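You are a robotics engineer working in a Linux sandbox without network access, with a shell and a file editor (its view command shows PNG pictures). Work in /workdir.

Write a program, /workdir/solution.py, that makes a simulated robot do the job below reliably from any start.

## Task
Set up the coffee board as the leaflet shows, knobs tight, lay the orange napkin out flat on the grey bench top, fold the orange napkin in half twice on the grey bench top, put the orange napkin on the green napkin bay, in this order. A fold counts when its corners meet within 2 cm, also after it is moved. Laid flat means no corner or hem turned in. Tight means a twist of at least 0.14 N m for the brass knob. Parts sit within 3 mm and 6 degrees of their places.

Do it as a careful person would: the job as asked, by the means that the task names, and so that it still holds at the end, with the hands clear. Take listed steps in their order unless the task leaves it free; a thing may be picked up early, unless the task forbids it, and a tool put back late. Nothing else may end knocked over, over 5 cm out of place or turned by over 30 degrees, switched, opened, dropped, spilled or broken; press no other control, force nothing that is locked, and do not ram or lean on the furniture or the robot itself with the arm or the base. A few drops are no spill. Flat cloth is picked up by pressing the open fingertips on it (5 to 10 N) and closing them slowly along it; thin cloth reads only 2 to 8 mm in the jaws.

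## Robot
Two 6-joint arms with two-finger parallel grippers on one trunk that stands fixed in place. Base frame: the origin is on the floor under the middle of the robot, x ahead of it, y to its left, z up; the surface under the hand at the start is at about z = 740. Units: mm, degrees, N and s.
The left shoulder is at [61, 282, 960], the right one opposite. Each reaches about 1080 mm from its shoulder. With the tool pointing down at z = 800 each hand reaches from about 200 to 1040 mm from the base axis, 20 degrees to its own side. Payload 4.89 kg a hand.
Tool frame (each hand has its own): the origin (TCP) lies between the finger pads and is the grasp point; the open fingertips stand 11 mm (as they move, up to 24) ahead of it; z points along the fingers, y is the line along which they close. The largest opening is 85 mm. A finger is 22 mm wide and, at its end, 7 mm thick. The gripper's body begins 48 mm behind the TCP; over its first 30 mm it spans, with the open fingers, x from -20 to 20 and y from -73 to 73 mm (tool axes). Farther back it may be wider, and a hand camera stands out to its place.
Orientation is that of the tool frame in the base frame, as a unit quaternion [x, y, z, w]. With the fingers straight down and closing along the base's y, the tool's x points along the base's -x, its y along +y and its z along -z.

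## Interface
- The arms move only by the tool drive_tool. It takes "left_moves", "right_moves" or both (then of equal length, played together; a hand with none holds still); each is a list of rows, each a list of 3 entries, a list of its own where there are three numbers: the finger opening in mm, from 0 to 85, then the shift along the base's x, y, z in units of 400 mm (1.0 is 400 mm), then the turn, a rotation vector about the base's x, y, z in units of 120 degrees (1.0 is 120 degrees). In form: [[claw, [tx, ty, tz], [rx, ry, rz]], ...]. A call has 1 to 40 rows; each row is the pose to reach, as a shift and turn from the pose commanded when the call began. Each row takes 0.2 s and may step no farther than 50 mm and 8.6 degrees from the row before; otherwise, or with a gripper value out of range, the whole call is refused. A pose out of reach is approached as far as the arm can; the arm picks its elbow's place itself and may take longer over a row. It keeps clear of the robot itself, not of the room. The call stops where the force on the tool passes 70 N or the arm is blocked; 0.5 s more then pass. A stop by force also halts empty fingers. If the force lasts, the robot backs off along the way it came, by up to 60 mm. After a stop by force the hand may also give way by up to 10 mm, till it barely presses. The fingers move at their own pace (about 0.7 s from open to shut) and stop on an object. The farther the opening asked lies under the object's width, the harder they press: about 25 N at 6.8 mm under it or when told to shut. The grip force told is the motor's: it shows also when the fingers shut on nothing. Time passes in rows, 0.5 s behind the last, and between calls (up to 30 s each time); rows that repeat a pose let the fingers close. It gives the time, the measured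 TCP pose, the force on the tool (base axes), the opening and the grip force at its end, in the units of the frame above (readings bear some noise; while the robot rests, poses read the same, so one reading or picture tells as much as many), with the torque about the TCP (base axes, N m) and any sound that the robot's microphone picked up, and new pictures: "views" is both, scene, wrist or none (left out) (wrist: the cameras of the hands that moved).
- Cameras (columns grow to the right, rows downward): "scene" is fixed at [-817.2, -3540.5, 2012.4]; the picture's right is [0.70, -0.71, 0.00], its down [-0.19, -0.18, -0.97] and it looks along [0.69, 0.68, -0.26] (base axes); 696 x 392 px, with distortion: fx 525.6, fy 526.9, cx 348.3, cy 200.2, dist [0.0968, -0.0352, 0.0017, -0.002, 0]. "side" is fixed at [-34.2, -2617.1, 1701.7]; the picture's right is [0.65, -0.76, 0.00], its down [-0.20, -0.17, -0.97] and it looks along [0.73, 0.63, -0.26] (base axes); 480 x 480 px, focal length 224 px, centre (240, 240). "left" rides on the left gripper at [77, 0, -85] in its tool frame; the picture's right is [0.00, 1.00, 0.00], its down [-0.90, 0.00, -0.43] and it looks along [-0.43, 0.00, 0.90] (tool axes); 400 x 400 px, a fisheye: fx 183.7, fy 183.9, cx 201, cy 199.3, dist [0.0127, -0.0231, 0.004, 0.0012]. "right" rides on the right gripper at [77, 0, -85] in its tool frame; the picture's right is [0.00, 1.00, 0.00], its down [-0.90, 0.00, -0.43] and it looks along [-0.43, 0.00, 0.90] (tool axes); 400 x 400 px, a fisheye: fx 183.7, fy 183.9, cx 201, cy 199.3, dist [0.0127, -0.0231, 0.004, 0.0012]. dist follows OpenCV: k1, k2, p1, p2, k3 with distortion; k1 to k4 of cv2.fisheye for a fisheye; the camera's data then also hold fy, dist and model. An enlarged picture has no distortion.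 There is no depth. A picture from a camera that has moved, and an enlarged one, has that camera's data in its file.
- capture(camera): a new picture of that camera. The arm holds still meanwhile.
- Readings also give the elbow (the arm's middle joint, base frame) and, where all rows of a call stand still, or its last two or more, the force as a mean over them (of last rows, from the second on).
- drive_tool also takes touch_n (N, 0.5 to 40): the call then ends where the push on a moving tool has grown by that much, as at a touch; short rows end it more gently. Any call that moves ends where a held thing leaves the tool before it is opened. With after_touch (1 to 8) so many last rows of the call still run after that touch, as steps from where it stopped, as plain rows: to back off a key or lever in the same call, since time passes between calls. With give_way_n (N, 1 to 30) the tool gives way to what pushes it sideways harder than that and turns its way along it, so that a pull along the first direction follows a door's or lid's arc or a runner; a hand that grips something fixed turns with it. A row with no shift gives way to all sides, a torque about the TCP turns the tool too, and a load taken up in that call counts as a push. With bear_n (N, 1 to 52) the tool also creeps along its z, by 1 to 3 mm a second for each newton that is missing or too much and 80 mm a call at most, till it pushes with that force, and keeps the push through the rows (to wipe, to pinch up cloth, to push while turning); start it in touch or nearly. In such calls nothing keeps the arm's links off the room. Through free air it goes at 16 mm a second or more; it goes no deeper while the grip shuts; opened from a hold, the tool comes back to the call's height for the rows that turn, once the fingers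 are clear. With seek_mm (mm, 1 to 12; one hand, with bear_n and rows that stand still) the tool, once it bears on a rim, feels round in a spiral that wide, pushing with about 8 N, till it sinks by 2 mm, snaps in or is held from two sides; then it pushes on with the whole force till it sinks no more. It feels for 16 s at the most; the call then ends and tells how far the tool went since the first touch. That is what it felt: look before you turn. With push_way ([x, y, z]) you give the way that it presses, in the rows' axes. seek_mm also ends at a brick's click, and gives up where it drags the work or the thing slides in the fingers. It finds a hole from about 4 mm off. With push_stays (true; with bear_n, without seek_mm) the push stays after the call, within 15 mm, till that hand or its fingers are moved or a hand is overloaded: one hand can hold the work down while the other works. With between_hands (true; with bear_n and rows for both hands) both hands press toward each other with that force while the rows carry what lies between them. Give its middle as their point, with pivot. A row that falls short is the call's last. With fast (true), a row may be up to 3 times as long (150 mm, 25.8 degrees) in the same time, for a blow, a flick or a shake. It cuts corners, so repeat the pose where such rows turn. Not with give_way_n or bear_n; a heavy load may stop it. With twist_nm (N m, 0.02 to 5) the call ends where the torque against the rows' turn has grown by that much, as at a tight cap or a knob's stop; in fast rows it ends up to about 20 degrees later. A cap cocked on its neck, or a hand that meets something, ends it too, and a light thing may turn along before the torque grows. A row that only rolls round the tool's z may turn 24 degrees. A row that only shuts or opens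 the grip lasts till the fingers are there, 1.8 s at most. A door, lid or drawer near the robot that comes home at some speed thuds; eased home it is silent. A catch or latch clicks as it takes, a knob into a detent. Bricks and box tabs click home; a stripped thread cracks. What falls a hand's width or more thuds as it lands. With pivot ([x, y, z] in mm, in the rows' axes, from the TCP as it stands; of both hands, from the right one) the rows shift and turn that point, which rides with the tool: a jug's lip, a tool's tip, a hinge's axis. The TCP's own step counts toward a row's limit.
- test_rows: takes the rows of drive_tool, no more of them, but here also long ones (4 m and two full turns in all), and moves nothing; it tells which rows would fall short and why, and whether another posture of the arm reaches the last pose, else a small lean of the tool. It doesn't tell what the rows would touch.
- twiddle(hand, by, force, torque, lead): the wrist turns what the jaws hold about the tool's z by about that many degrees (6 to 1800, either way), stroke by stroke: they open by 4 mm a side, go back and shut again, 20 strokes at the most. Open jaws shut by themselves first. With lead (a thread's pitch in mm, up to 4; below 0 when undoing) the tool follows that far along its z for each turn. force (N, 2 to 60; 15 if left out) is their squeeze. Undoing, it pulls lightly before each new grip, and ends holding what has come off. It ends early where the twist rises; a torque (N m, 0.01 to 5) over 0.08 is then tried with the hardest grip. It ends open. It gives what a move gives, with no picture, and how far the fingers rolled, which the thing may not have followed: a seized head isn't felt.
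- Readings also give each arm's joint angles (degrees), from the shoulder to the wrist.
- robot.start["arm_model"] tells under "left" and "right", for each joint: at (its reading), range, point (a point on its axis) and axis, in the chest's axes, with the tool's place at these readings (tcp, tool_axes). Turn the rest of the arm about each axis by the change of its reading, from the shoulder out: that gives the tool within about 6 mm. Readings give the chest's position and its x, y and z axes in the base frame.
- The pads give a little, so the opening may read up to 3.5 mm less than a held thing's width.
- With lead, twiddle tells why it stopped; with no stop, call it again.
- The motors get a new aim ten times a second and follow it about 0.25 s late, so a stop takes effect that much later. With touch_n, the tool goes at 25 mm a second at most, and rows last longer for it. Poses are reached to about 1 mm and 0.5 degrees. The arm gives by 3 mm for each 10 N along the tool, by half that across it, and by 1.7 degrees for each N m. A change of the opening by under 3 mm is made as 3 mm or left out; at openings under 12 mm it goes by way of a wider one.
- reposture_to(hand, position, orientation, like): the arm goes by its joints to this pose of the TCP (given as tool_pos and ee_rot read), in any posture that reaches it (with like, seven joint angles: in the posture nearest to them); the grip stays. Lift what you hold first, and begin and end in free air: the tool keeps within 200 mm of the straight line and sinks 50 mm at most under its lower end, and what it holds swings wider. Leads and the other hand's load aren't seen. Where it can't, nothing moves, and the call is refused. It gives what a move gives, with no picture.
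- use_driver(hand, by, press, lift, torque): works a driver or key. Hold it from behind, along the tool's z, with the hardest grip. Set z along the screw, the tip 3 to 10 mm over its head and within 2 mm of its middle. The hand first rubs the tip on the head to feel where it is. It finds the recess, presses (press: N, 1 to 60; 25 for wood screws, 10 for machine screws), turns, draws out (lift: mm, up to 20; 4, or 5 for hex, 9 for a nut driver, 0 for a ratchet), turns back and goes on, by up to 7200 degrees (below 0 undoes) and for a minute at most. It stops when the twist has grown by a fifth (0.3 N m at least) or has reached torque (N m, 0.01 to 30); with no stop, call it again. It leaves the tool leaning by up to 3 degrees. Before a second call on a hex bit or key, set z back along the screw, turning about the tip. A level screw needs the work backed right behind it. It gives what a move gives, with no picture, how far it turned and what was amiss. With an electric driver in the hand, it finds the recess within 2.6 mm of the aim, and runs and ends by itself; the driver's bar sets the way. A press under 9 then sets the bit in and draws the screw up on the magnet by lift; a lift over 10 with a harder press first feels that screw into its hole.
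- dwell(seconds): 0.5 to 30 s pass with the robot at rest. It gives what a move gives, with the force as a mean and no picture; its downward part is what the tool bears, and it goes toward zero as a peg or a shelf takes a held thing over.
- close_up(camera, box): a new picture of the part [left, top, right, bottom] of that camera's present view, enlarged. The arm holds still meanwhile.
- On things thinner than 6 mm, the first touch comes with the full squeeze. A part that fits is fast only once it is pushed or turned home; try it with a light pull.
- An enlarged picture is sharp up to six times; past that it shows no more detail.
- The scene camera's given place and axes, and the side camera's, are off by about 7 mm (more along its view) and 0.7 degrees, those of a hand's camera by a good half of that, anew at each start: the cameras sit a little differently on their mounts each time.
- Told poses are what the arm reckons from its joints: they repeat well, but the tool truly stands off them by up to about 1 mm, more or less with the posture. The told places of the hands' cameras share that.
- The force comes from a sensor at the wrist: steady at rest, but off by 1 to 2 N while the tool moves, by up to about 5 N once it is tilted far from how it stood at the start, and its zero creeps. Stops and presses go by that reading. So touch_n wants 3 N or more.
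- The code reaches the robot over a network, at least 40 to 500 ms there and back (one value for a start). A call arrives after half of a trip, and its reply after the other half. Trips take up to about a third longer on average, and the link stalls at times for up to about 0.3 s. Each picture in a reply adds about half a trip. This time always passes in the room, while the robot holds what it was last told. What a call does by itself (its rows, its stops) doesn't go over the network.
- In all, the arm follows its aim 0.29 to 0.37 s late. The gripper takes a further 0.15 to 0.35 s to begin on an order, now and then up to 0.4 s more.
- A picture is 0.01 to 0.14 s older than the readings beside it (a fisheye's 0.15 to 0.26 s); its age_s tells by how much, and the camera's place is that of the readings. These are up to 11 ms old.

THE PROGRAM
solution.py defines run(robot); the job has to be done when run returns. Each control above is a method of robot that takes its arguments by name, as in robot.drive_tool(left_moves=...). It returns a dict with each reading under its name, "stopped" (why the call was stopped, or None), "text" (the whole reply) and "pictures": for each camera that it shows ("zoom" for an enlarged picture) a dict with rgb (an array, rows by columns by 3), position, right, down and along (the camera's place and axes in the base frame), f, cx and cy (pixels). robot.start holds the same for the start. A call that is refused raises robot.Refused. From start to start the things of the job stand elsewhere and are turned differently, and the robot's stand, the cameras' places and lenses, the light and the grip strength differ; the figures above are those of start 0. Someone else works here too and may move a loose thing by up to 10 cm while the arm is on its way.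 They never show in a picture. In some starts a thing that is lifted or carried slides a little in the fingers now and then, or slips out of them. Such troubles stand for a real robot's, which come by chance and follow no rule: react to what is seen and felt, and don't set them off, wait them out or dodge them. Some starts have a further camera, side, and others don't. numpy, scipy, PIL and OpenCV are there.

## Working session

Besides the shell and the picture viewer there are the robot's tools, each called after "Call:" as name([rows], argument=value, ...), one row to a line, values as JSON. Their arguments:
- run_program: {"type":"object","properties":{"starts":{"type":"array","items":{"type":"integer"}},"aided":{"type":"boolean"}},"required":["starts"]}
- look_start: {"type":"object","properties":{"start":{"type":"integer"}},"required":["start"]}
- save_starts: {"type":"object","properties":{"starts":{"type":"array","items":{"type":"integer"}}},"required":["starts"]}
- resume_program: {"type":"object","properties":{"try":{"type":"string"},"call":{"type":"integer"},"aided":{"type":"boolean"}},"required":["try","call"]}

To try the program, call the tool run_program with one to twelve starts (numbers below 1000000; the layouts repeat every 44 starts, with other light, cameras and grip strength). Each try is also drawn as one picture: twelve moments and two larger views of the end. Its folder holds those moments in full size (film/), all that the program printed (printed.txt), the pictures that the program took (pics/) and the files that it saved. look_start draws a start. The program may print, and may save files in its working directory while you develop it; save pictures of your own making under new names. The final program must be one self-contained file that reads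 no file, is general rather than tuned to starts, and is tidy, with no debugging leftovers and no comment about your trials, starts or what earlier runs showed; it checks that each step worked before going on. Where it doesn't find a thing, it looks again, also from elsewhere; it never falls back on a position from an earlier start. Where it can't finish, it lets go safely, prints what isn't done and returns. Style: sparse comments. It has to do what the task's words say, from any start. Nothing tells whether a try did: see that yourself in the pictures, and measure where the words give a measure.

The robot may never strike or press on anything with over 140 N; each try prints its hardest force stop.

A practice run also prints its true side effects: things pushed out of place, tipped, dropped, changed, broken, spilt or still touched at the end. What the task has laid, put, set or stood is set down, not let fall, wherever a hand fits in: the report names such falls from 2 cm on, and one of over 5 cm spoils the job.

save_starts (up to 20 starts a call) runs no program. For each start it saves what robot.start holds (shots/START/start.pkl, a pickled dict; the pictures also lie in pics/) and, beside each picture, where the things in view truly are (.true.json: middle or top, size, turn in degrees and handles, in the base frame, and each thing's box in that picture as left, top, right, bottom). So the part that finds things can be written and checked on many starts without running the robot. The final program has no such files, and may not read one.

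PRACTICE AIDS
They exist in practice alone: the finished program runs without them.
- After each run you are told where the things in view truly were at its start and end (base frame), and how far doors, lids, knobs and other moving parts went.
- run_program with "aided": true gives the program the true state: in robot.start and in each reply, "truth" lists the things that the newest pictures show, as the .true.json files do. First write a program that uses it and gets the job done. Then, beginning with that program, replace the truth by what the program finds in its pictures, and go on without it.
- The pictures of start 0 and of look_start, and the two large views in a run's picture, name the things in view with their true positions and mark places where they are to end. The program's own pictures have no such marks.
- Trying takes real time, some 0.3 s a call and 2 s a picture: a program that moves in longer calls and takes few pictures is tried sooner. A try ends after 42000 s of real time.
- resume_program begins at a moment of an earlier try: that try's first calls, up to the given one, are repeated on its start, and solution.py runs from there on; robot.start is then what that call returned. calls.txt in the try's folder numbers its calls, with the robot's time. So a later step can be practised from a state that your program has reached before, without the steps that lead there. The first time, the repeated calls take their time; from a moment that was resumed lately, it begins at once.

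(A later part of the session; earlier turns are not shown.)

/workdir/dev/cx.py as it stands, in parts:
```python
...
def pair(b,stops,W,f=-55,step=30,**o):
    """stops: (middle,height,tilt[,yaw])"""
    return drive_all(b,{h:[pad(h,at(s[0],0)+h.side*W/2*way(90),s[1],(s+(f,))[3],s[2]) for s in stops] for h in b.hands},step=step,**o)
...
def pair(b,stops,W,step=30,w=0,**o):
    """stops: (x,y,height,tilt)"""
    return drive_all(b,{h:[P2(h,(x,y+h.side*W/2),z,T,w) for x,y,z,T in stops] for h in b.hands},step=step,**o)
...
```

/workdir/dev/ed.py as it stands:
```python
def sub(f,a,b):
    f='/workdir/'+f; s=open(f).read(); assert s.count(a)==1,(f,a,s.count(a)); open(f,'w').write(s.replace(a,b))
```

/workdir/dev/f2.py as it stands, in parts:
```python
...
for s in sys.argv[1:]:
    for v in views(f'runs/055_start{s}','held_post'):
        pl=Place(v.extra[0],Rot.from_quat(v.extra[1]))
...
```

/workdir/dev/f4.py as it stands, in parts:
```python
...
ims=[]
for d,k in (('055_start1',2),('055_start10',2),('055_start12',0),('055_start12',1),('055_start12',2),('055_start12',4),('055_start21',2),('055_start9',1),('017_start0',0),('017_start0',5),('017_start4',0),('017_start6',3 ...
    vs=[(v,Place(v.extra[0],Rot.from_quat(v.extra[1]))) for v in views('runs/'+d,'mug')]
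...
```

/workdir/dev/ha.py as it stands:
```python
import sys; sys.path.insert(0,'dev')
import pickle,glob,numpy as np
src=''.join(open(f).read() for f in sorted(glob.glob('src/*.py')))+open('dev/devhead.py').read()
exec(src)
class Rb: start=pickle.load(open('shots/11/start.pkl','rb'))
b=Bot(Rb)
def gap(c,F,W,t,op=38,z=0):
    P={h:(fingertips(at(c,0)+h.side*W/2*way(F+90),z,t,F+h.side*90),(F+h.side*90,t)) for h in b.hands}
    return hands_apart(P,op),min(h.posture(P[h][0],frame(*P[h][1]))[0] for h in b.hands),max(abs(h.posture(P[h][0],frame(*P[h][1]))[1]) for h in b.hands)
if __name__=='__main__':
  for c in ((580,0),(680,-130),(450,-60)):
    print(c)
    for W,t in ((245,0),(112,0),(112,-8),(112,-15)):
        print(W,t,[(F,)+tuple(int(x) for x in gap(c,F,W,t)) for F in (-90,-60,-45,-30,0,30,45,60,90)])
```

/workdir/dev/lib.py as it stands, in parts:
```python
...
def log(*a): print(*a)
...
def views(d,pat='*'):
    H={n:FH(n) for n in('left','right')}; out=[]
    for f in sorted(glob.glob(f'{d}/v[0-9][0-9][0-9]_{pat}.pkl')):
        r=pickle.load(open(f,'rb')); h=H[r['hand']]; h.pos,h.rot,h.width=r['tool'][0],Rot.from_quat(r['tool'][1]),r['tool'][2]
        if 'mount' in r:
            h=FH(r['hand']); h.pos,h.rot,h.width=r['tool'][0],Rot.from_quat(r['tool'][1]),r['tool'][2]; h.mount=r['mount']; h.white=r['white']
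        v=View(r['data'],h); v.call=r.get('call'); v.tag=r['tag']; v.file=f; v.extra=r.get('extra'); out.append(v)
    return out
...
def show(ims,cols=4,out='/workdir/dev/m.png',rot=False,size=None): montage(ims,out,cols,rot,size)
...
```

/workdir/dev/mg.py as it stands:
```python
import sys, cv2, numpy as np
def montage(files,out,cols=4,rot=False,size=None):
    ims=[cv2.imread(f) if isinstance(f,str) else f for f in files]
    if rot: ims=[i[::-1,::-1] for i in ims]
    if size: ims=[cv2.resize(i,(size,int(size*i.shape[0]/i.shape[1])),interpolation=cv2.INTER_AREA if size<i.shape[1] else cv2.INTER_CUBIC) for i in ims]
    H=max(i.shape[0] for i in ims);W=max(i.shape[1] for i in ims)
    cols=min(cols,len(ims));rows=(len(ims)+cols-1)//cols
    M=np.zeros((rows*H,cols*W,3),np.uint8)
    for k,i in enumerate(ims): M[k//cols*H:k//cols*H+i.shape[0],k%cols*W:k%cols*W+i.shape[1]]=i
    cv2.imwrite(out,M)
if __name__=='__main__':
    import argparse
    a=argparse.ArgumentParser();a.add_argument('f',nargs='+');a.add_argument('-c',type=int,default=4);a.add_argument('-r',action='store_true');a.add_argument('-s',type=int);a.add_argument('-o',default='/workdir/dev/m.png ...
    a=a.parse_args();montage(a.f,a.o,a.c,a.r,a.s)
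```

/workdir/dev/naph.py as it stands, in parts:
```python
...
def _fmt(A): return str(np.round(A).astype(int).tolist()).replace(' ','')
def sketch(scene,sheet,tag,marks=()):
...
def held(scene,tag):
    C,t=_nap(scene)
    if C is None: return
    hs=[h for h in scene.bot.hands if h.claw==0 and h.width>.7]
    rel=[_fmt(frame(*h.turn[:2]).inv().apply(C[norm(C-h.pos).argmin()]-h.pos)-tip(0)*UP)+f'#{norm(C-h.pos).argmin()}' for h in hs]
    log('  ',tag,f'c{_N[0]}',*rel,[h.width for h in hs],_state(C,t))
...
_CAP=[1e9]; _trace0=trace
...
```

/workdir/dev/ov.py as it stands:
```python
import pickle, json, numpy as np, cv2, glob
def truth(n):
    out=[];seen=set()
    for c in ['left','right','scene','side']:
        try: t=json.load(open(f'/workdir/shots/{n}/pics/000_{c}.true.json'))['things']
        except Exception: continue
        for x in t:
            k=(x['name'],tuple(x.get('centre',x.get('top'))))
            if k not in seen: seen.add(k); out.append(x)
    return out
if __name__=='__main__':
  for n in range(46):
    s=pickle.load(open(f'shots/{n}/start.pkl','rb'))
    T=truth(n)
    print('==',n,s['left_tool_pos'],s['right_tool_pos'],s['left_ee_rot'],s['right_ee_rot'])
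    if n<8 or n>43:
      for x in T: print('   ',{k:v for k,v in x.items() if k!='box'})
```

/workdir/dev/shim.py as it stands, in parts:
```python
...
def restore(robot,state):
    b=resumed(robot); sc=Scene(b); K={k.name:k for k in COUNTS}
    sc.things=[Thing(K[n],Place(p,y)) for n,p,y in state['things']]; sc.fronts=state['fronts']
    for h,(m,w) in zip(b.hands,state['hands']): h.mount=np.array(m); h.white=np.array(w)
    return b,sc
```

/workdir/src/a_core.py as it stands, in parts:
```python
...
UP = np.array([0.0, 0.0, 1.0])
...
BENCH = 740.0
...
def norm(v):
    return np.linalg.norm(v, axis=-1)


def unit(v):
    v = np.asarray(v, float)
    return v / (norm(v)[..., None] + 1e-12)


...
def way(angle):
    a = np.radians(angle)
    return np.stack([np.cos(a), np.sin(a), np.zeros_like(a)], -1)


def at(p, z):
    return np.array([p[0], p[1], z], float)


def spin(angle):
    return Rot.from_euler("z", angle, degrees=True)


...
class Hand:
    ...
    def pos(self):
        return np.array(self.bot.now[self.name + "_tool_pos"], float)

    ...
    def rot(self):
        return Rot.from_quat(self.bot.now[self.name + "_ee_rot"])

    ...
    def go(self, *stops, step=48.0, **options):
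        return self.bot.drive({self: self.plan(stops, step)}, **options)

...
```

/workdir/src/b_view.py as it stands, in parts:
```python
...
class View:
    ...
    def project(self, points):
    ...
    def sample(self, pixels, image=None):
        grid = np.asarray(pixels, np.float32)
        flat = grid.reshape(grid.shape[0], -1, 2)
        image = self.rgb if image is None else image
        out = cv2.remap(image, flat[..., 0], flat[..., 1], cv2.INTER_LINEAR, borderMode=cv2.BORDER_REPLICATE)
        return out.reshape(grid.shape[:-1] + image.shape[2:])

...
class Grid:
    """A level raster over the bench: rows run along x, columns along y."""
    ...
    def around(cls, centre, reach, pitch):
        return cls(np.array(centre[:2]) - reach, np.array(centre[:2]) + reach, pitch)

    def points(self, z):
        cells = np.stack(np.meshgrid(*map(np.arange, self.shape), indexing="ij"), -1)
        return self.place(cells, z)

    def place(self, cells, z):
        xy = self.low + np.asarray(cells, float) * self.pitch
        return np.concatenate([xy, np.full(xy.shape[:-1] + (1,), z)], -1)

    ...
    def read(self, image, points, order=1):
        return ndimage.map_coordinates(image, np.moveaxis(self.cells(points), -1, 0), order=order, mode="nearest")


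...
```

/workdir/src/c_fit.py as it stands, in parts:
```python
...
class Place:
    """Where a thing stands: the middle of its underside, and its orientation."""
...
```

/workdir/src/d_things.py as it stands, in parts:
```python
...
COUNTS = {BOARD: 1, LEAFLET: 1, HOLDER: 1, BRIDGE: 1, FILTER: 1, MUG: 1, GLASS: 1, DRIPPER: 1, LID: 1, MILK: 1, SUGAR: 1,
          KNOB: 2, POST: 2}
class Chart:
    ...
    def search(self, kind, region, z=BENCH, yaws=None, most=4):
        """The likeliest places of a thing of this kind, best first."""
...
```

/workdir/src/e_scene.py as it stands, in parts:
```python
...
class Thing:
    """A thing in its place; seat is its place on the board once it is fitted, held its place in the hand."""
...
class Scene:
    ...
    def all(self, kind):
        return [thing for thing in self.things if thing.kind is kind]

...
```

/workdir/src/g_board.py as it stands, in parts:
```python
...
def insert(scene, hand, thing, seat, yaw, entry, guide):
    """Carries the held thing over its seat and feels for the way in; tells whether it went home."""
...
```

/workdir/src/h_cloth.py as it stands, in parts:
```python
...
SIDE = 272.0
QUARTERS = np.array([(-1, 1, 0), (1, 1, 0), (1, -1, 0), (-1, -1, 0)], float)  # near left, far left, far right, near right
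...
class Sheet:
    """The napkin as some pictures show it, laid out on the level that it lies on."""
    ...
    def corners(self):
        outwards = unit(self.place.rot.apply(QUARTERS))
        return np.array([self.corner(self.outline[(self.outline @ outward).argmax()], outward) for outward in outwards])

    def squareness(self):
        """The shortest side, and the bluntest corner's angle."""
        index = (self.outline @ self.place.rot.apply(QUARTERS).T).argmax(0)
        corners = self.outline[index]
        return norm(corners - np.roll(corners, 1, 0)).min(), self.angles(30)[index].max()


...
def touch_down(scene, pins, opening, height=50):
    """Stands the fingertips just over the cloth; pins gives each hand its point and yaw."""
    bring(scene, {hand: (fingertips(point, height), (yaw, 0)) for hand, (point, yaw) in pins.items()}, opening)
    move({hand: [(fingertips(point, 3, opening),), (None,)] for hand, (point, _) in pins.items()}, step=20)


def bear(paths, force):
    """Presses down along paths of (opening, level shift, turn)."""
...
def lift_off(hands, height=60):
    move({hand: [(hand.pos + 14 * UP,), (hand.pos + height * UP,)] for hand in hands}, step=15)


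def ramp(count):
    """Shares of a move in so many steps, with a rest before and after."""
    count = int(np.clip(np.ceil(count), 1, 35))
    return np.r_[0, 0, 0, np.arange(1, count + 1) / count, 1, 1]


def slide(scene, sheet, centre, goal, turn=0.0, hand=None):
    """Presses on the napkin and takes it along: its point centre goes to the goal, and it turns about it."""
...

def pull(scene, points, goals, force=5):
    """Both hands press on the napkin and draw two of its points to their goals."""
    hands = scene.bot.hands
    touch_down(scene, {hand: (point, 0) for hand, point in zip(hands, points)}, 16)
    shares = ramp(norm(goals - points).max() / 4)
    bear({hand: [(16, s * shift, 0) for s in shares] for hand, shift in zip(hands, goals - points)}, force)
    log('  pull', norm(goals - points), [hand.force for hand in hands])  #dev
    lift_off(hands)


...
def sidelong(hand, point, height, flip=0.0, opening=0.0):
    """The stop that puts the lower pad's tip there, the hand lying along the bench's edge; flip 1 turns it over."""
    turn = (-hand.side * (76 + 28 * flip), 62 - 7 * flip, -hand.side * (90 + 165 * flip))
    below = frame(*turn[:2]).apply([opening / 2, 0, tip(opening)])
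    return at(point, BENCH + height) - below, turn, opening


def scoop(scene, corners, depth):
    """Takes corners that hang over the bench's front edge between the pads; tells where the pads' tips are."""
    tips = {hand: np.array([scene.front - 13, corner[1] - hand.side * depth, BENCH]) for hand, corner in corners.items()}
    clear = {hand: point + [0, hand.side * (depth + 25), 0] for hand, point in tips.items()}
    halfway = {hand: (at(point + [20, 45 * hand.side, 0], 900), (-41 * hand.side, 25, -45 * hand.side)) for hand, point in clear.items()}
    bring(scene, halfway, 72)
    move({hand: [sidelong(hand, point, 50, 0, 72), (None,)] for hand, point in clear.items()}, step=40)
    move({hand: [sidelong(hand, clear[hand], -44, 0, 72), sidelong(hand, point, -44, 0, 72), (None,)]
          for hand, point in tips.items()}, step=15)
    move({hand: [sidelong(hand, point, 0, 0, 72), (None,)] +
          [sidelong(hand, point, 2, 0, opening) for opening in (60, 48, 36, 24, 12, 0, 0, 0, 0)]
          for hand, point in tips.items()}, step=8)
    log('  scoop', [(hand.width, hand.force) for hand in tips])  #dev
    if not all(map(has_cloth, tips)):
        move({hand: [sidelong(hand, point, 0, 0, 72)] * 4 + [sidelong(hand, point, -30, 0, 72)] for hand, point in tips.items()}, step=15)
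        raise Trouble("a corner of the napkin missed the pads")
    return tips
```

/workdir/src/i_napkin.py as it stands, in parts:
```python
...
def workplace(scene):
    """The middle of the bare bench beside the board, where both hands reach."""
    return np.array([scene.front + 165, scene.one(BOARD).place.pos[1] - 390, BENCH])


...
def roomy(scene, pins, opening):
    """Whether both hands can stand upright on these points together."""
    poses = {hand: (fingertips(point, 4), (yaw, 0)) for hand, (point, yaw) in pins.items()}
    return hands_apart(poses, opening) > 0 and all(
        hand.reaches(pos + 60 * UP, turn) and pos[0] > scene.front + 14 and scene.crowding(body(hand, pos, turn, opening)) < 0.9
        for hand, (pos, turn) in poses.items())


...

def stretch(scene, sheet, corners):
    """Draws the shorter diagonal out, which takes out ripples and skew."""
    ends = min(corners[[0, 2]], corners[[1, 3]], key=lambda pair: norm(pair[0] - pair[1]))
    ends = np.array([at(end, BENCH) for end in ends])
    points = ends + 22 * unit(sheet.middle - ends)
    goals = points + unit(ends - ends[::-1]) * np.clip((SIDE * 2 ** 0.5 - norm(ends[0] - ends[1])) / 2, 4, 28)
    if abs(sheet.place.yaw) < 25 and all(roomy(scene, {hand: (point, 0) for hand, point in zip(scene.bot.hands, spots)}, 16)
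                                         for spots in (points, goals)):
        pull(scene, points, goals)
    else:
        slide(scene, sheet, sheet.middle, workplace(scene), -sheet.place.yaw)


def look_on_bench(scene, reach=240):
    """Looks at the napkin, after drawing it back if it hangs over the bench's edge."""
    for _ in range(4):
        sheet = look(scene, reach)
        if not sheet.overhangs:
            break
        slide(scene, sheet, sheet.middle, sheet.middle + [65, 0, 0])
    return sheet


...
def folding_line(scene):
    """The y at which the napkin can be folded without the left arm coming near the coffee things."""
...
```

```bash
cd /workdir && cat src/b_view.py && cat > dev/t4.py <<'E'
from lib import *
ims=[]
for s in (21,10,14,8,1,15,12):
    V=views(f'runs/055_start{s}','sheet_folds')[:2]
    C=V[0].extra
    for k in range(4):
        v=max(V,key=lambda v:(v.eye-C[k])[1]*np.sign(C[k,1]-C[:,1].mean()))
        g=Grid.around(C[k],50,.5); im=v.sample(v.project(g.points(742)))[:200,:200][::-1,::-1,::-1].astype(np.uint8).copy()
        cv2.circle(im,(99,99),2,(255,0,0),-1); cv2.putText(im,f'{s}#{k} z{C[k,2]-740:.0f} {norm(C[k]-C[k-1]):.0f}/{norm(C[k]-C[(k+1)%4]):.0f}',(2,14),0,.5,(0,0,0)); ims.append(im)
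show(ims,8)
E
python3 dev/t4.py
```

```text
# ---------------------------------------------------------------- pictures

class View:
    """A hand camera's picture, with the camera's place corrected by the measured mount error."""

    def __init__(self, picture, hand):
        self.data, self.hand = picture, hand
        self.rgb = np.asarray(picture["rgb"], np.float32)
        self.told = np.column_stack([picture[k] for k in ("right", "down", "along")])
        self.focal = np.array([picture["f"], picture.get("fy", picture["f"])])
        self.middle = np.array([picture["cx"], picture["cy"]]) - 0.5
        self.lens = picture["dist"] if picture.get("model") == "fisheye" else None
        self.tool = (hand.pos, hand.rot, hand.width)
        self.mounted(hand.mount)

    def mounted(self, mount):
        self.eye = np.asarray(self.data["position"], float) + self.told @ mount[:3]
        self.axes = self.told @ Rot.from_rotvec(mount[3:], degrees=True).as_matrix()

    def bulge(self, angle):
        return 1 + sum(k * angle ** (2 * i + 2) for i, k in enumerate(self.lens))

    def project(self, points):
        local = (np.asarray(points, float) - self.eye) @ self.axes
        if self.lens is None:
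            flat = local[..., :2] / np.maximum(local[..., 2:], 1e-3)
        else:
            radius = norm(local[..., :2]) + 1e-9
            angle = np.minimum(np.arctan2(radius, local[..., 2]), 1.5)
            flat = local[..., :2] * (angle * self.bulge(angle) / radius)[..., None]
        return flat * self.focal + self.middle

    def rays(self, pixels):
        flat = (np.asarray(pixels, float) - self.middle) / self.focal
        depth = np.ones(flat.shape[:-1])
        if self.lens is not None:
            radius = angle = norm(flat) + 1e-9
            for _ in range(6):
                angle = radius / self.bulge(angle)
            flat, depth = flat * (np.sin(angle) / radius)[..., None], np.cos(angle)
        return unit(np.concatenate([flat, depth[..., None]], -1) @ self.axes.T)

    def lift(self, pixels, z):
        rays = self.rays(pixels)
        return self.eye + rays * ((z - self.eye[2]) / np.minimum(rays[..., 2], -1e-3))[..., None]

    def sample(self, pixels, image=None):
        grid = np.asarray(pixels, np.float32)
        flat = grid.reshape(grid.shape[0], -1, 2)
        image = self.rgb if image is None else image
        out = cv2.remap(image, flat[..., 0], flat[..., 1], cv2.INTER_LINEAR, borderMode=cv2.BORDER_REPLICATE)
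        return out.reshape(grid.shape[:-1] + image.shape[2:])

    def inside(self, pixels, margin=2):
        size = np.array(self.rgb.shape[1::-1])
        ok = ((pixels >= margin) & (pixels <= size - 1 - margin)).all(-1)
        return ok if self.lens is None else ok & (norm(pixels - self.middle) < 0.48 * size[0])

    def shows(self, points):
        """Whether points are in the picture and not behind the hand's own fingers."""
        pos, rot, opening = self.tool
        eye, local = (self.eye - pos) @ rot.as_matrix(), (points - pos) @ rot.as_matrix()
        seen = self.inside(self.project(points), 4)
        between = (np.abs(local) < (25, min(opening / 2 + 1, 9), 45)).all(-1)
        for x in (12, 0, -12):
            cut = eye + (local - eye) * ((eye[0] - x) / np.maximum(eye[0] - local[..., 0], 1e-3))[..., None]
            out, back = np.abs(cut[..., 1]) - opening / 2, tip(opening) - cut[..., 2]
            finger = (back > -2) & (out > -1.5 - np.maximum(back - 38, 0)) & (out < np.clip(back, 15, 36))
            seen &= between | (local[..., 0] > x) | ~(finger | (cut[..., 2] < -40))
        return seen

    def tones(self, points):
        """Lightness, redness and blueness as logarithms, against the bench's own colour."""
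        colour = np.log((self.sample(self.project(points)) / self.hand.white + 0.04) / 1.04)
        return np.stack([colour.mean(-1), colour[..., 0] - colour[..., 1], colour[..., 2] - colour[..., 1]], -1)


class Grid:
    """A level raster over the bench: rows run along x, columns along y."""

    def __init__(self, low, high, pitch):
        self.low, self.pitch = np.array(low[:2], float), pitch
        self.shape = tuple(np.ceil((np.array(high[:2]) - self.low) / pitch).astype(int) + 1)

    @classmethod
    def around(cls, centre, reach, pitch):
        return cls(np.array(centre[:2]) - reach, np.array(centre[:2]) + reach, pitch)

    def points(self, z):
        cells = np.stack(np.meshgrid(*map(np.arange, self.shape), indexing="ij"), -1)
        return self.place(cells, z)

    def place(self, cells, z):
        xy = self.low + np.asarray(cells, float) * self.pitch
        return np.concatenate([xy, np.full(xy.shape[:-1] + (1,), z)], -1)

    def cells(self, points):
        return (np.asarray(points, float)[..., :2] - self.low) / self.pitch

    def read(self, image, points, order=1):
        return ndimage.map_coordinates(image, np.moveaxis(self.cells(points), -1, 0), order=order, mode="nearest")


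TONES = {
    "wood": ((-1.3, 0.2), (0.05, 0.42), (-0.95, -0.28)),
    "green": ((-3.0, -0.7), (-0.9, -0.18), (-0.5, 0.0)),
    "brown": ((-3.0, -0.8), (0.28, 0.7), (-0.62, -0.15)),
    "brass": ((-2.6, 0.2), (0.0, 0.85), (-2.2, -0.66)),
    "red": ((-2.2, -0.2), (0.55, 1.8), (-0.42, 0.15)),
    "orange": ((-2.4, 0.3), (0.27, 1.3), (-1.1, -0.2)),
    "blue": ((-1.3, 0.0), (-0.7, -0.13), (0.04, 0.4)),
    "black": ((-3.3, -0.8), (-0.1, 0.22), (-0.2, 0.12)),
    "dark": ((-3.0, -0.45), (0.03, 0.7), (-0.62, 0.0)),
    "dim": ((-1.4, -0.35), (-0.1, 0.15), (-0.17, 0.08)),
    "pale": ((-0.5, 0.4), (-0.08, 0.1), (-0.1, 0.12)),
    "plain": ((-1.3, 0.4), (-0.1, 0.13), (-0.2, 0.12)),
}


def likeness(tones, name):
    low, high = np.array(TONES[name]).T
    return np.clip(1 - (np.maximum(low - tones, tones - high) / [0.3, 0.07, 0.07]).max(-1), 0, 1)


def balance(view):
    """Takes the bench's colour from a wide picture."""
    points = Grid((520, -300), (950, 700), 6).points(BENCH)
    colours = view.sample(view.project(points))[view.shows(points)]
    view.hand.white = np.median(colours[colours.min(1) >= np.percentile(colours.min(1), 45)], 0)


def picture(hand):
    return View(hand.bot.call("capture", camera=hand.name)["pictures"][hand.name], hand)


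def close_up(hand, points):
    """An enlarged picture that takes in the given points."""
    start = hand.bot.robot.start
    first = start["pictures"][hand.name]
    carry = hand.rot * Rot.from_quat(start[hand.name + "_ee_rot"]).inv()
    data = dict(first, position=hand.pos + carry.apply(first["position"] - np.array(start[hand.name + "_tool_pos"])),
                **{k: carry.apply(first[k]) for k in ("right", "down", "along")})
    wide = View(data, hand)
    pixels = wide.project(np.reshape(points, (-1, 3)))
    centre, half = (pixels.min(0) + pixels.max(0)) / 2, max(np.ptp(pixels, axis=0).max() / 2 + 2, 16)
    box = np.clip(np.r_[centre - half, centre + half], 0, wide.rgb.shape[0]).round().astype(int)
    if min(box[2:] - box[:2]) < 12:
        raise Trouble("the place to look at is out of the camera's view")
    return View(hand.bot.call("close_up", camera=hand.name, box=box.tolist())["pictures"]["zoom"], hand)


def dots(xs, ys, z):
    return [(x, y, z) for x in xs for y in ys]


def ring(centre, radius, count=12):
    return np.asarray(centre, float) + radius * way(np.arange(count) * 360.0 / count)
```

View /workdir/dev/m.png

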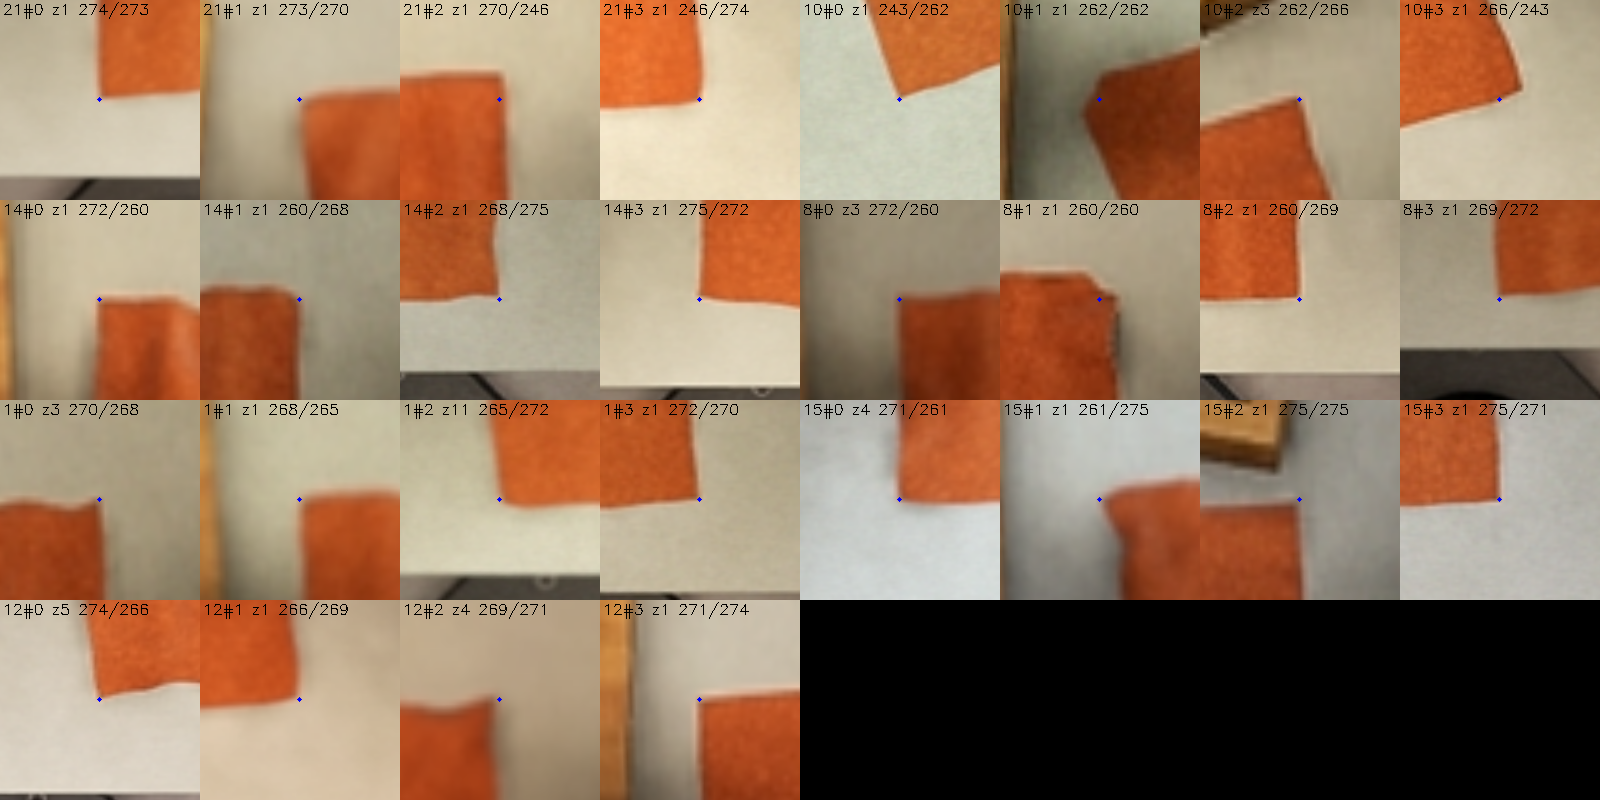

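```bash
cd /workdir && cat > dev/mkstates.py <<'E'
import glob,re
out={}
for f in sorted(glob.glob('/workdir/runs/0[5-9][0-9]_start*/log.txt')):
    m=re.search(r'^STATE (.*)$',open(f).read(),re.M)
    if m: out[f.split('/')[-2]]=eval(m[1])
open('/workdir/dev/states2.py','w').write('STATES='+repr(out)+'\n')
E
python3 dev/mkstates.py; sed -n '/^class Scene/,/def scan/p' src/e_scene.py | head -120; cat > dev/t5.py <<'E'
from lib import *
exec(open('dev/states2.py').read())
K={k.name:k for k in COUNTS}
def scene_of(n):
    sc=Scene.__new__(Scene); st=STATES[n]
    sc.things=[Thing(K[a],Place(p,y)) for a,p,y in st['things'] if a!='post holder']; sc.fronts=st['fronts']; return sc
def sheets(n,pat='sheet_look'):
    sc=scene_of(n); V=views('runs/'+n,pat)
    for a,b in zip(V[::2],V[1::2]):
        C=a.extra
        if C is None: continue
        try: yield Sheet(sc,[a,b],at(C.mean(0),740),330),C
        except Trouble: pass
if __name__=='__main__':
  for n in sys.argv[1:]:
    for sh,C in sheets(n):
        if sh.share<.9: continue
        try: E=sh.corners()
        except Trouble: print('hidden'); continue
        C=C[[norm(C-e).argmin() for e in E]]
        s=lambda P:np.round(norm((P-np.roll(P,-1,0))[:,:2])).astype(int)
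        print(n[4:],sh.views[0].call,f'{sh.share:.2f}','est',s(E),'true',s(C),'off',np.round(norm((C-E)[:,:2])).astype(int),'z',np.round(C[:,2]-740).astype(int),'ez',np.round(E[:,2]-740).astype(int), *([np.round(sh.chamfers()).astype(int)] if hasattr(sh,'chamfers') else []))
E
python3 - <<'E'
import sys; sys.path.insert(0,'/workdir/dev')
from ed import sub
sub('/workdir/src/h_cloth.py','''    def squareness(self):''','''    def chamfers(self):
        """How far each corner falls short of the point where its two hems would meet."""
        shorts = []
        for outward in unit(self.place.rot.apply(QUARTERS)):
            line = np.roll(self.outline, -(self.outline @ outward).argmax(), 0)
            normals = [np.cross(hem[-1] - hem[0], UP)[:2] for hem in (line[9:24], line[-24:-9])]
            meeting = np.linalg.lstsq(normals, [n @ hem.mean(0)[:2] for n, hem in zip(normals, (line[9:24], line[-24:-9]))], rcond=0.05)[0]
            shorts.append((meeting - line[0, :2]) @ outward[:2])
        return np.array(shorts)

    def squareness(self):''')
E
cd /workdir; PYTHONPATH=dev python3 dev/t5.py 055_start{1,8,10,12,14,15,21}
```

```text
class Scene:
    AREA = Grid((400, -480), (1120, 880), 3.0)

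    def __init__(self, bot):
        self.bot, self.things, self.cloth, self.fronts = bot, [], np.zeros((0, 3)), []
        self.napkin, self.hems = None, 0.0  # the napkin's middle, and the way that its loose corners point

    @property
    def front(self):
        if not self.fronts:
            raise Trouble("the bench's front edge was not found")
        return np.median(self.fronts)

    def all(self, kind):
        return [thing for thing in self.things if thing.kind is kind]

    def one(self, kind):
        if not self.all(kind):
            raise Trouble(f"the {kind.name} was not found")
        return self.all(kind)[0]

    def move_board(self, place):
        self.one(BOARD).place = place
        for thing in self.things:
            if thing.seat is not None:
                thing.place = place * thing.seat

    def missing(self):
        return [kind for kind, count in COUNTS.items() if len(self.all(kind)) < count]

    def room(self, spots, skip=()):
        """Level distance of bench spots from the nearest thing, the napkin and the front edge."""
        gaps = [thing.gaps(spots)[0].min(-1) for thing in self.things if thing not in skip]
        if len(self.cloth):
            gaps.append(norm(spots[..., None, :2] - self.cloth[:, :2]).min(-1) - 12)
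        return np.min(gaps + [spots[..., 0] - self.front - 25], 0)

    def room_for(self, thing, spots, yaw):
        """The gap that would be left round the thing if it stood at these spots."""
        centres, radius = thing.kind.discs
        return self.room(spots[..., None, :] + spin(yaw).apply(centres), [thing]).min(-1) - radius

    def crowding(self, points, skip=()):
        """How tight it is for points that come straight down to these places; infinite if they would touch."""
        if points[:, 2].min() < BENCH + 0.8:
            return np.inf
        cost = 0.0
        for thing in self.things:
            if thing not in skip and norm(thing.place.pos - points[0]) < thing.kind.radius + 380:
                level, upright = thing.gaps(points)
                gap = np.maximum(level, 4 * upright).min()
                cost += np.inf if gap < 2.5 else np.exp(-gap / 8)
        low = points[points[:, 2] < BENCH + 50]
        if len(low) and len(self.cloth):
            cost += 0.4 * np.exp(-norm(low[:, None, :2] - self.cloth[:, :2]).min() / 15)
        return cost

    def headroom(self, points, skip=(), margin=18):
        """By how much the points must be raised to pass over everything near them."""
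        need = BENCH + 75 - points[..., 2].min()
        for thing in self.things:
            if thing not in skip:
                level, upright = thing.gaps(points)
                need = max(need, np.where(level < margin, margin - upright, -np.inf).max())
        return need

    def open_to(self, view, points, skip=()):
        """Which points the picture shows, with no known thing before or behind them."""
        hidden = np.zeros(view.rgb.shape[:2], np.uint8)
        for thing in self.things:
            if thing not in skip:
                cv2.fillConvexPoly(hidden, thing.silhouette(view), 255)
        return view.shows(points) & (view.sample(view.project(points), cv2.dilate(hidden, np.ones((5, 5)))) == 0)

    def note_cloth(self, view):
        """Brings what is known of the napkin's place up to date."""
        grid = Grid(self.AREA.low - 40, (1000, 700), 4.0)
        points = grid.points(BENCH + 4)
        orange = self.open_to(view, points) & (likeness(view.tones(points), "orange") > 0.5)
        labels, _ = ndimage.label(ndimage.binary_opening(orange, iterations=2))
        areas = np.bincount(labels[labels > 0], minlength=1) * grid.pitch ** 2
        kept = self.cloth[~self.open_to(view, self.cloth)] if len(self.cloth) else self.cloth
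        self.cloth = np.r_[kept, points[::3, ::3][(areas[labels] > 3000)[::3, ::3]]]

    def note_front(self, view):
        """Finds the bench's front edge: the first long straight edge on the way to the robot."""
        xs, ys = np.arange(380.0, 580, 2), np.arange(-200.0, 200, 8) + view.eye[1]
        best = []
        for slope in np.linspace(-0.08, 0.08, 9):
            points = np.stack(np.broadcast_arrays(xs[:, None] + slope * (ys - ys.mean()), ys, BENCH), -1)
            step = norm(ndimage.gaussian_filter1d(view.tones(points), 1.0, axis=0, order=1))
            sharp = step - ndimage.median_filter(step, (11, 1)) > 0.012
            best.append((sharp & view.shows(points)).sum(1) / np.maximum(view.shows(points).sum(1), 25))
        share = np.max(best, 0)
        lines = xs[share > 0.75]
        if len(lines):
            self.fronts.append(lines[lines > lines.max() - 10].mean())

    def taken(self, kind, place, view):
        """Whether a likely place is merely a known thing, or a drawing on the leaflet."""
        for thing in self.things:
            if kind is LEAFLET:
                if thing.kind is BOARD and thing.place.local(place.pos)[1] < 105:
                    return True
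            elif thing.kind is LEAFLET:
                if cv2.pointPolygonTest(thing.silhouette(view), view.project(place.pos).tolist(), False) > 0:
                    return True
            elif thing.gaps(place.pos)[0].min() < 5 and not (thing.kind is HOLDER and place.pos[2] > BENCH + 3):
                return True
        return False

    def scan(self, hand, kinds=COUNTS):Traceback (most recent call last):
  File "<stdin>", line 3, in <module>
  File "/workdir/dev/ed.py", line 2, in sub
    f='/workdir/'+f; s=open(f).read(); assert s.count(a)==1,(f,a,s.count(a)); open(f,'w').write(s.replace(a,b))
                       ~~~~^^^
FileNotFoundError: [Errno 2] No such file or directory: '/workdir//workdir/src/h_cloth.py'
Traceback (most recent call last):
  File "/workdir/dev/t5.py", line 1, in <module>
    from lib import *
  File "/workdir/dev/lib.py", line 2, in <module>
    exec(''.join(open(f).read() for f in sorted(glob.glob('/workdir/src/*.py'))))
    ~~~~^^^^^^^^^^^^^^^^^^^^^^^^^^^^^^^^^^^^^^^^^^^^^^^^^^^^^^^^^^^^^^^^^^^^^^^^^
  File "<string>", line 5, in <module>
ModuleNotFoundError: No module named 'cv2'
```

```bash
cd /workdir && echo "PP=$PYTHONPATH" && grep -c chamfers src/h_cloth.py
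python3 - <<'E'
import sys; sys.path.insert(0,'/workdir/dev')
from ed import sub
sub('src/h_cloth.py','''    def squareness(self):''','''    def chamfers(self):
        """How far each corner falls short of the point where its two hems would meet."""
        shorts = []
        for outward in unit(self.place.rot.apply(QUARTERS)):
            line = np.roll(self.outline, -(self.outline @ outward).argmax(), 0)
            hems = line[9:24], line[-24:-9]
            normals = [np.cross(hem[-1] - hem[0], UP)[:2] for hem in hems]
            meeting = np.linalg.lstsq(normals, [normal @ hem.mean(0)[:2] for normal, hem in zip(normals, hems)], rcond=0.05)[0]
            shorts.append((meeting - line[0, :2]) @ outward[:2])
        return np.array(shorts)

    def squareness(self):''')
E
python3 dev/t5.py 055_start{1,8,10,12,14,15,21}
```

```text
0
start1 421 0.98 est [261 263 262 266] true [265 268 270 272] off [3 5 6 4] z [11  1  3  1] ez [11  3  5  1] [3 5 2 3]
start8 379 0.95 est [264 268 224 267] true [268 243 222 271] off [ 3  2 29  4] z [1 3 1 1] ez [2 2 9 1] [2 3 3 1]
start8 393 0.96 est [269 267 234 270] true [273 247 230 274] off [ 4  2 24  4] z [1 3 1 1] ez [2 4 8 1] [3 3 2 2]
start8 405 0.98 est [267 257 251 266] true [273 253 256 271] off [5 1 4 4] z [1 3 0 1] ez [ 3  3 11  1] [3 3 1 3]
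start8 417 0.98 est [270 261 248 267] true [275 263 253 272] off [4 3 2 5] z [1 2 1 1] ez [ 3  2 16  1] [1 1 8 2]
start8 424 0.96 est [266 265 254 266] true [272 260 260 269] off [4 3 8 4] z [1 3 1 1] ez [1 3 8 1] [4 1 7 2]
start10 423 0.92 est [262 259 262 246] true [259 260 262 236] off [ 4  7  2 11] z [1 1 5 1] ez [2 3 4 5] [ 3 15  0  7]
start10 430 0.97 est [264 266 268 250] true [266 267 269 241] off [ 4  1  1 11] z [1 1 4 1] ez [3 8 3 4] [ 1 12  0  5]
start10 437 0.94 est [265 263 262 252] true [262 262 266 243] off [ 3  6  3 11] z [1 1 3 1] ez [1 3 3 2] [ 2 14  0  4]
start12 415 0.98 est [267 264 263 262] true [274 271 269 266] off [3 5 6 5] z [5 1 4 1] ez [4 3 6 3] [ 1  4 -4  5]
start14 358 0.97 est [268 255 265 270] true [272 260 268 275] off [3 3 4 5] z [1 1 1 1] ez [1 2 1 2] [ 2  2  5 -2]
start15 355 0.91 est [251 258 250 255] true [245 268 246 260] off [3 9 6 3] z [4 1 1 1] ez [ 2  1 10  1] [6 0 3 2]
start15 362 0.97 est [259 266 266 266] true [261 275 275 271] off [3 6 7 3] z [4 1 1 1] ez [4 3 4 1] [4 0 2 3]
start21 441 0.91 est [250 247 225 266] true [253 239 209 271] off [ 4  4 23  2] z [1 1 1 1] ez [ 1 12  5  1] [  3  13 -17   1]
start21 448 0.93 est [256 254 237 264] true [264 249 223 269] off [ 3  7 20  3] z [1 1 1 1] ez [ 2 15 10  1] [ 1 13 16  3]
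start21 462 0.95 est [257 258 240 265] true [264 254 225 269] off [ 4  5 20  2] z [1 1 1 1] ez [ 1 13  8  1] [ 5 12  0  3]
start21 469 0.91 est [254 255 240 261] true [258 253 229 265] off [ 4  4 14  3] z [1 1 1 1] ez [ 3 10 11  1] [ 8 13 -2  3]
start21 476 0.96 est [258 261 242 266] true [265 258 235 271] off [ 3  5 10  3] z [1 1 1 1] ez [ 2 13 12  1] [ 3 13  4  3]
start21 488 0.90 est [259 248 232 258] true [265 242 202 264] off [ 4  6 27  7] z [1 1 2 1] ez [ 3 11  1 11] [ 4 11  1 12]
start21 502 0.92 est [257 257 231 264] true [265 255 227 265] off [ 3  6 11  6] z [1 1 1 1] ez [ 1  7 14  9] [2 9 0 9]
start21 509 0.90 est [255 260 241 258] true [263 264 237 259] off [3 8 8 4] z [2 1 1 1] ez [ 3 10  6  7] [8 9 1 9]
start21 516 0.95 est [259 263 246 266] true [270 266 239 269] off [4 8 8 2] z [1 1 1 1] ez [ 1 11  8  2] [3 9 1 6]
start21 523 0.93 est [257 263 247 263] true [265 267 241 267] off [4 7 8 2] z [1 1 1 1] ez [ 3 10  6  2] [7 8 1 7]
start21 535 0.91 est [250 257 243 266] true [254 262 236 271] off [4 6 8 2] z [1 1 1 1] ez [1 3 4 2] [5 3 1 5]
start21 542 0.94 est [263 262 248 265] true [272 265 241 269] off [4 7 8 3] z [1 1 1 1] ez [2 6 4 2] [2 7 1 6]
start21 549 0.92 est [260 262 252 262] true [267 266 245 266] off [3 6 8 2] z [2 1 1 1] ez [3 6 3 1] [5 5 4 5]
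start21 556 0.97 est [266 266 253 269] true [273 270 246 274] off [4 6 8 2] z [1 1 1 1] ez [1 5 5 2] [4 6 3 6]
```

```bash
cd /workdir && python3 - <<'E'
import sys; sys.path.insert(0,'/workdir/dev')
from ed import sub
sub('src/h_cloth.py','''def pull(scene, points, goals, force=5):
    """Both hands press on the napkin and draw two of its points to their goals."""
    hands = scene.bot.hands
    touch_down(scene, {hand: (point, 0) for hand, point in zip(hands, points)}, 16)
    shares = ramp(norm(goals - points).max() / 4)
    bear({hand: [(16, s * shift, 0) for s in shares] for hand, shift in zip(hands, goals - points)}, force)
    log('  pull', norm(goals - points), [hand.force for hand in hands])  #dev
    lift_off(hands)
''','''def pull(scene, paths, turns):
    """Both hands press on the napkin and take two of its points along their paths, turning as they go."""
    hands = scene.bot.hands
    touch_down(scene, {hand: (path[0], -turns[-1] / 2) for hand, path in zip(hands, paths)}, 16)
    bear({hand: [(16, point - path[0], turn) for point, turn in zip(path, turns)] for hand, path in zip(hands, paths)}, 5)
    log('  pull', turns[-1], [hand.force for hand in hands])  #dev
    lift_off(hands)


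def wipe_hem(scene, sheet, overhang=65):
    """Slides the near hem over the bench's edge and back, which unrolls whatever is tucked under it."""
    hand, spot = scene.bot.right, sheet.place.pos - [sheet.size[0] / 2 - overhang - 45, 0, 0]
    out, back = scene.front + 45 - spot[0], workplace(scene)[0] - sheet.place.pos[0]
    touch_down(scene, {hand: (spot, 0)}, 80)
    bear({hand: [(80, np.array([s * out, 0, 0]), 0) for s in ramp(abs(out) / 12)]}, 4)
    held(scene, 'out')  #dev
    bear({hand: [(80, np.array([s * (back - out), 0, 0]), 0) for s in ramp((back - out) / 10)]}, 4)
    lift_off([hand])
    scene.napkin = sheet.middle + [back, 0, 0]
''')
sub('src/h_cloth.py','62 - 7 * flip,','54,')
s=open('src/h_cloth.py').read()
i=s.index('def scoop('); s=s[:i]+s[i:].replace(', 72)',', 78)').replace('(60, 48, 36, 24, 12,','(64, 50, 37, 24, 12,')
open('src/h_cloth.py','w').write(s)
s=open('src/i_napkin.py').read()
i,j=s.index('def stretch('),s.index('def look_on_bench')
s=s[:i]+'''def stretch(scene, sheet, corners, turn=False):
    """Draws a diagonal out, which takes out ripples and skew; if asked, then turns the napkin clockwise by a quarter."""
    pairs = corners[[0, 2]], corners[[1, 3]]
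    ends = np.array([at(end, BENCH) for end in (pairs[0] if turn else min(pairs, key=lambda pair: norm(pair[0] - pair[1])))])
    middle, points = ends.mean(0), ends + 22 * unit(sheet.middle - ends)
    gain = unit(ends - ends[::-1]) * np.clip((SIDE * 2 ** 0.5 - norm(ends[0] - ends[1])) / 2, 4, 28)
    angle, shift = (-90 - sheet.place.yaw, workplace(scene) - [0, 15, 0] - middle) if turn else (0.0, np.zeros(3))
    steps = [(s, 0.0) for s in ramp(norm(gain[0]) / 4)[:-2]] + [(1.0, s) for s in ramp(24)[3:] if turn or s == 1]
    paths = [[middle + s * shift + spin(s * angle).apply(point + drawn * own - middle) for drawn, s in steps]
             for point, own in zip(points, gain)]
    turns = [s * angle for _, s in steps]
    if abs(sheet.place.yaw) < 25 and all(roomy(scene, {hand: (path[k], turns[k] - angle / 2) for hand, path in zip(scene.bot.hands, paths)}, 16)
                                         for k in range(0, len(steps), 4)):
        pull(scene, paths, turns)
        scene.napkin = middle + shift
        return True
    slide(scene, sheet, sheet.middle, workplace(scene) - [0, 15, 0], -sheet.place.yaw)
    return False


'''+s[j:]
open('src/i_napkin.py','w').write(s)
E
cat > dev/n2.py <<'E'
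import traceback
def est(sh):
    E=sh.corners(); log('   est',_fmt(norm((E-np.roll(E,-1,0))[:,:2])),'diag',_fmt(norm(E[:2]-E[2:])),'chamfer',_fmt(sh.chamfers())); return E
def run(robot):
    b,sc=restore(robot,STATES['055_start10']); sc.napkin=np.array([697,-3,740.]); _CAP[0]=b.now['time']+400
    try:
        def see(tag):
            sh=look_on_bench(sc); sketch(sc,sh,tag); return sh,est(sh)
        sh,E=see('look')
        slide(sc,sh,sh.middle,workplace(sc),-sh.place.yaw); sh,E=see('slid')
        for k in range(4):
            wipe_hem(sc,sh); sh,E=see('wiped')
            log('turned?',stretch(sc,sh,E,True)); sh,E=see('turned')
        stretch(sc,sh,E); sh,E=see('pulled')
    except Exception as e: log('TROUBLE',traceback.format_exc())
E
grep -n "72" src/h_cloth.py; python3 - <<'E'
exec(open('/workdir/dev/states2.py').read())
open('/workdir/dev/st.py','w').write('STATES='+repr({'055_start10':STATES['055_start10']})+'\n')
E
cat > dev/k6.py <<'E'
exec(open('dev/ha.py').read().split("def gap(")[0]); exec(open('dev/states2.py').read()); exec(open('dev/naph.py').read())
L,R=b.hands; K={k.name:k for k in COUNTS}
for s in STATES:
    sc=Scene(b); sc.things=[Thing(K[n],Place(p,y)) for n,p,y in STATES[s]['things'] if n!='post holder']; sc.fronts=STATES[s]['fronts']; w=workplace(sc)
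    print(s,sc.front,round(w[1]),[int(roomy(sc,{h:(w-[0,15,0]+h.side*170*way(90+a),a) for h in b.hands},16)) for a in range(45,-46,-15)],round(folding_line(sc)-w[1]))
E
python3 dev/k6.py; dev/mk.sh dev/shim.py dev/st.py dev/naph.py dev/n2.py
```

```text
3:SIDE = 272.0
055_start1 421.0 -58 [1, 1, 1, 1, 1, 1, 1] -130
055_start10 471.5 4 [1, 1, 1, 1, 1, 1, 1] -140
055_start12 471.0 -184 [1, 1, 1, 1, 1, 1, 1] -100
055_start14 421.0 -63 [1, 1, 1, 1, 1, 1, 1] -110
055_start15 470.0 24 [1, 1, 1, 1, 1, 1, 1] -110
055_start21 421.0 42 [1, 1, 1, 1, 1, 1, 1] -150
055_start3 421.0 -41 [1, 1, 1, 1, 1, 1, 1] -140
055_start8 421.0 -159 [1, 1, 1, 1, 1, 1, 1] -120
055_start9 471.0 -9 [1, 1, 1, 1, 1, 1, 1] -130
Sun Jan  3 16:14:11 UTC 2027
```

Call:
resume_program(try="055_start10", call=440, aided=true)

```text
start 10: the program ran to its end; ended at 1269 s after 84 calls; force stops 0; side effects: none; picture: runs/056_start10/film.png
truly, at the start (base frame, mm): coffee board middle [754.0, 394.0, 753.0], turned -92.0 degrees; stand bridge middle [782.0, 101.0, 745.0], turned -86.0 degrees; coffee dripper middle [586.0, 330.0, 771.0], turned -5.0 degrees; stand post middle [926.0, -51.0, 811.0], turned -63.0 degrees; stand post middle [951.0, -101.0, 811.0], turned -63.0 degrees; mesh filter middle [535.0, 428.0, 762.0], turned -7.0 degrees; enamel mug middle [574.0, 525.0, 770.0], turned -90.0 degrees; sugar pot middle [613.0, 639.0, 760.0], turned -99.0 degrees; milk pot middle [625.0, 136.0, 767.0], turned 81.0 degrees; small water glass middle [597.0, 238.0, 771.0], turned -3.0 degrees; sugar pot lid middle [509.0, 624.0, 752.0], turned -162.0 degrees; brass knob middle [727.0, -193.0, 748.0], turned 119.0 degrees; brass knob middle [729.0, -290.0, 748.0], turned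 -62.0 degrees; orange napkin middle [602.0, -31.0, 753.0], its own corners [[674.0, 78.0, 741.0], [687.0, 9.0, 741.0], [512.0, -97.0, 741.0], [474.0, -17.0, 741.0]], 37% lying open; grey bench top top [830.0, 200.0, 740.0], turned -90.0 degrees; green napkin bay top [757.0, 492.0, 748.0], turned -92.0 degrees
truly, at the end (base frame, mm): coffee board middle [755.0, 394.0, 753.0], turned -92.0 degrees; stand bridge middle [800.0, 300.0, 863.0], turned 88.0 degrees; coffee dripper middle [800.0, 300.0, 887.0], turned 41.0 degrees; stand post middle [801.0, 358.0, 813.0], turned -4.0 degrees; stand post middle [798.0, 243.0, 813.0], turned -94.0 degrees; mesh filter middle [800.0, 300.0, 898.0], turned -24.0 degrees; enamel mug middle [790.0, 300.0, 778.0], turned -91.0 degrees; sugar pot middle [695.0, 364.0, 768.0], turned -130.0 degrees; milk pot middle [694.0, 299.0, 775.0], turned -176.0 degrees; small water glass middle [692.0, 237.0, 779.0], turned 55.0 degrees; sugar pot lid middle [695.0, 365.0, 793.0], turned 122.0 degrees; brass knob middle [798.0, 243.0, 876.0], turned 132.0 degrees; brass knob middle [801.0, 358.0, 876.0], turned -95.0 degrees; orange napkin middle [639.0, -7.0, 741.0], its own corners [[505.0, 133.0, 741.0], [780.0, 124.0, 741.0], [771.0, -147.0, 743.0], [498.0, -143.0, 741.0]], 99% lying open; grey bench top top [830.0, 200.0, 740.0], turned -90.0 degrees; green napkin bay top [757.0, 492.0, 748.0], turned -92.0 degrees
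```

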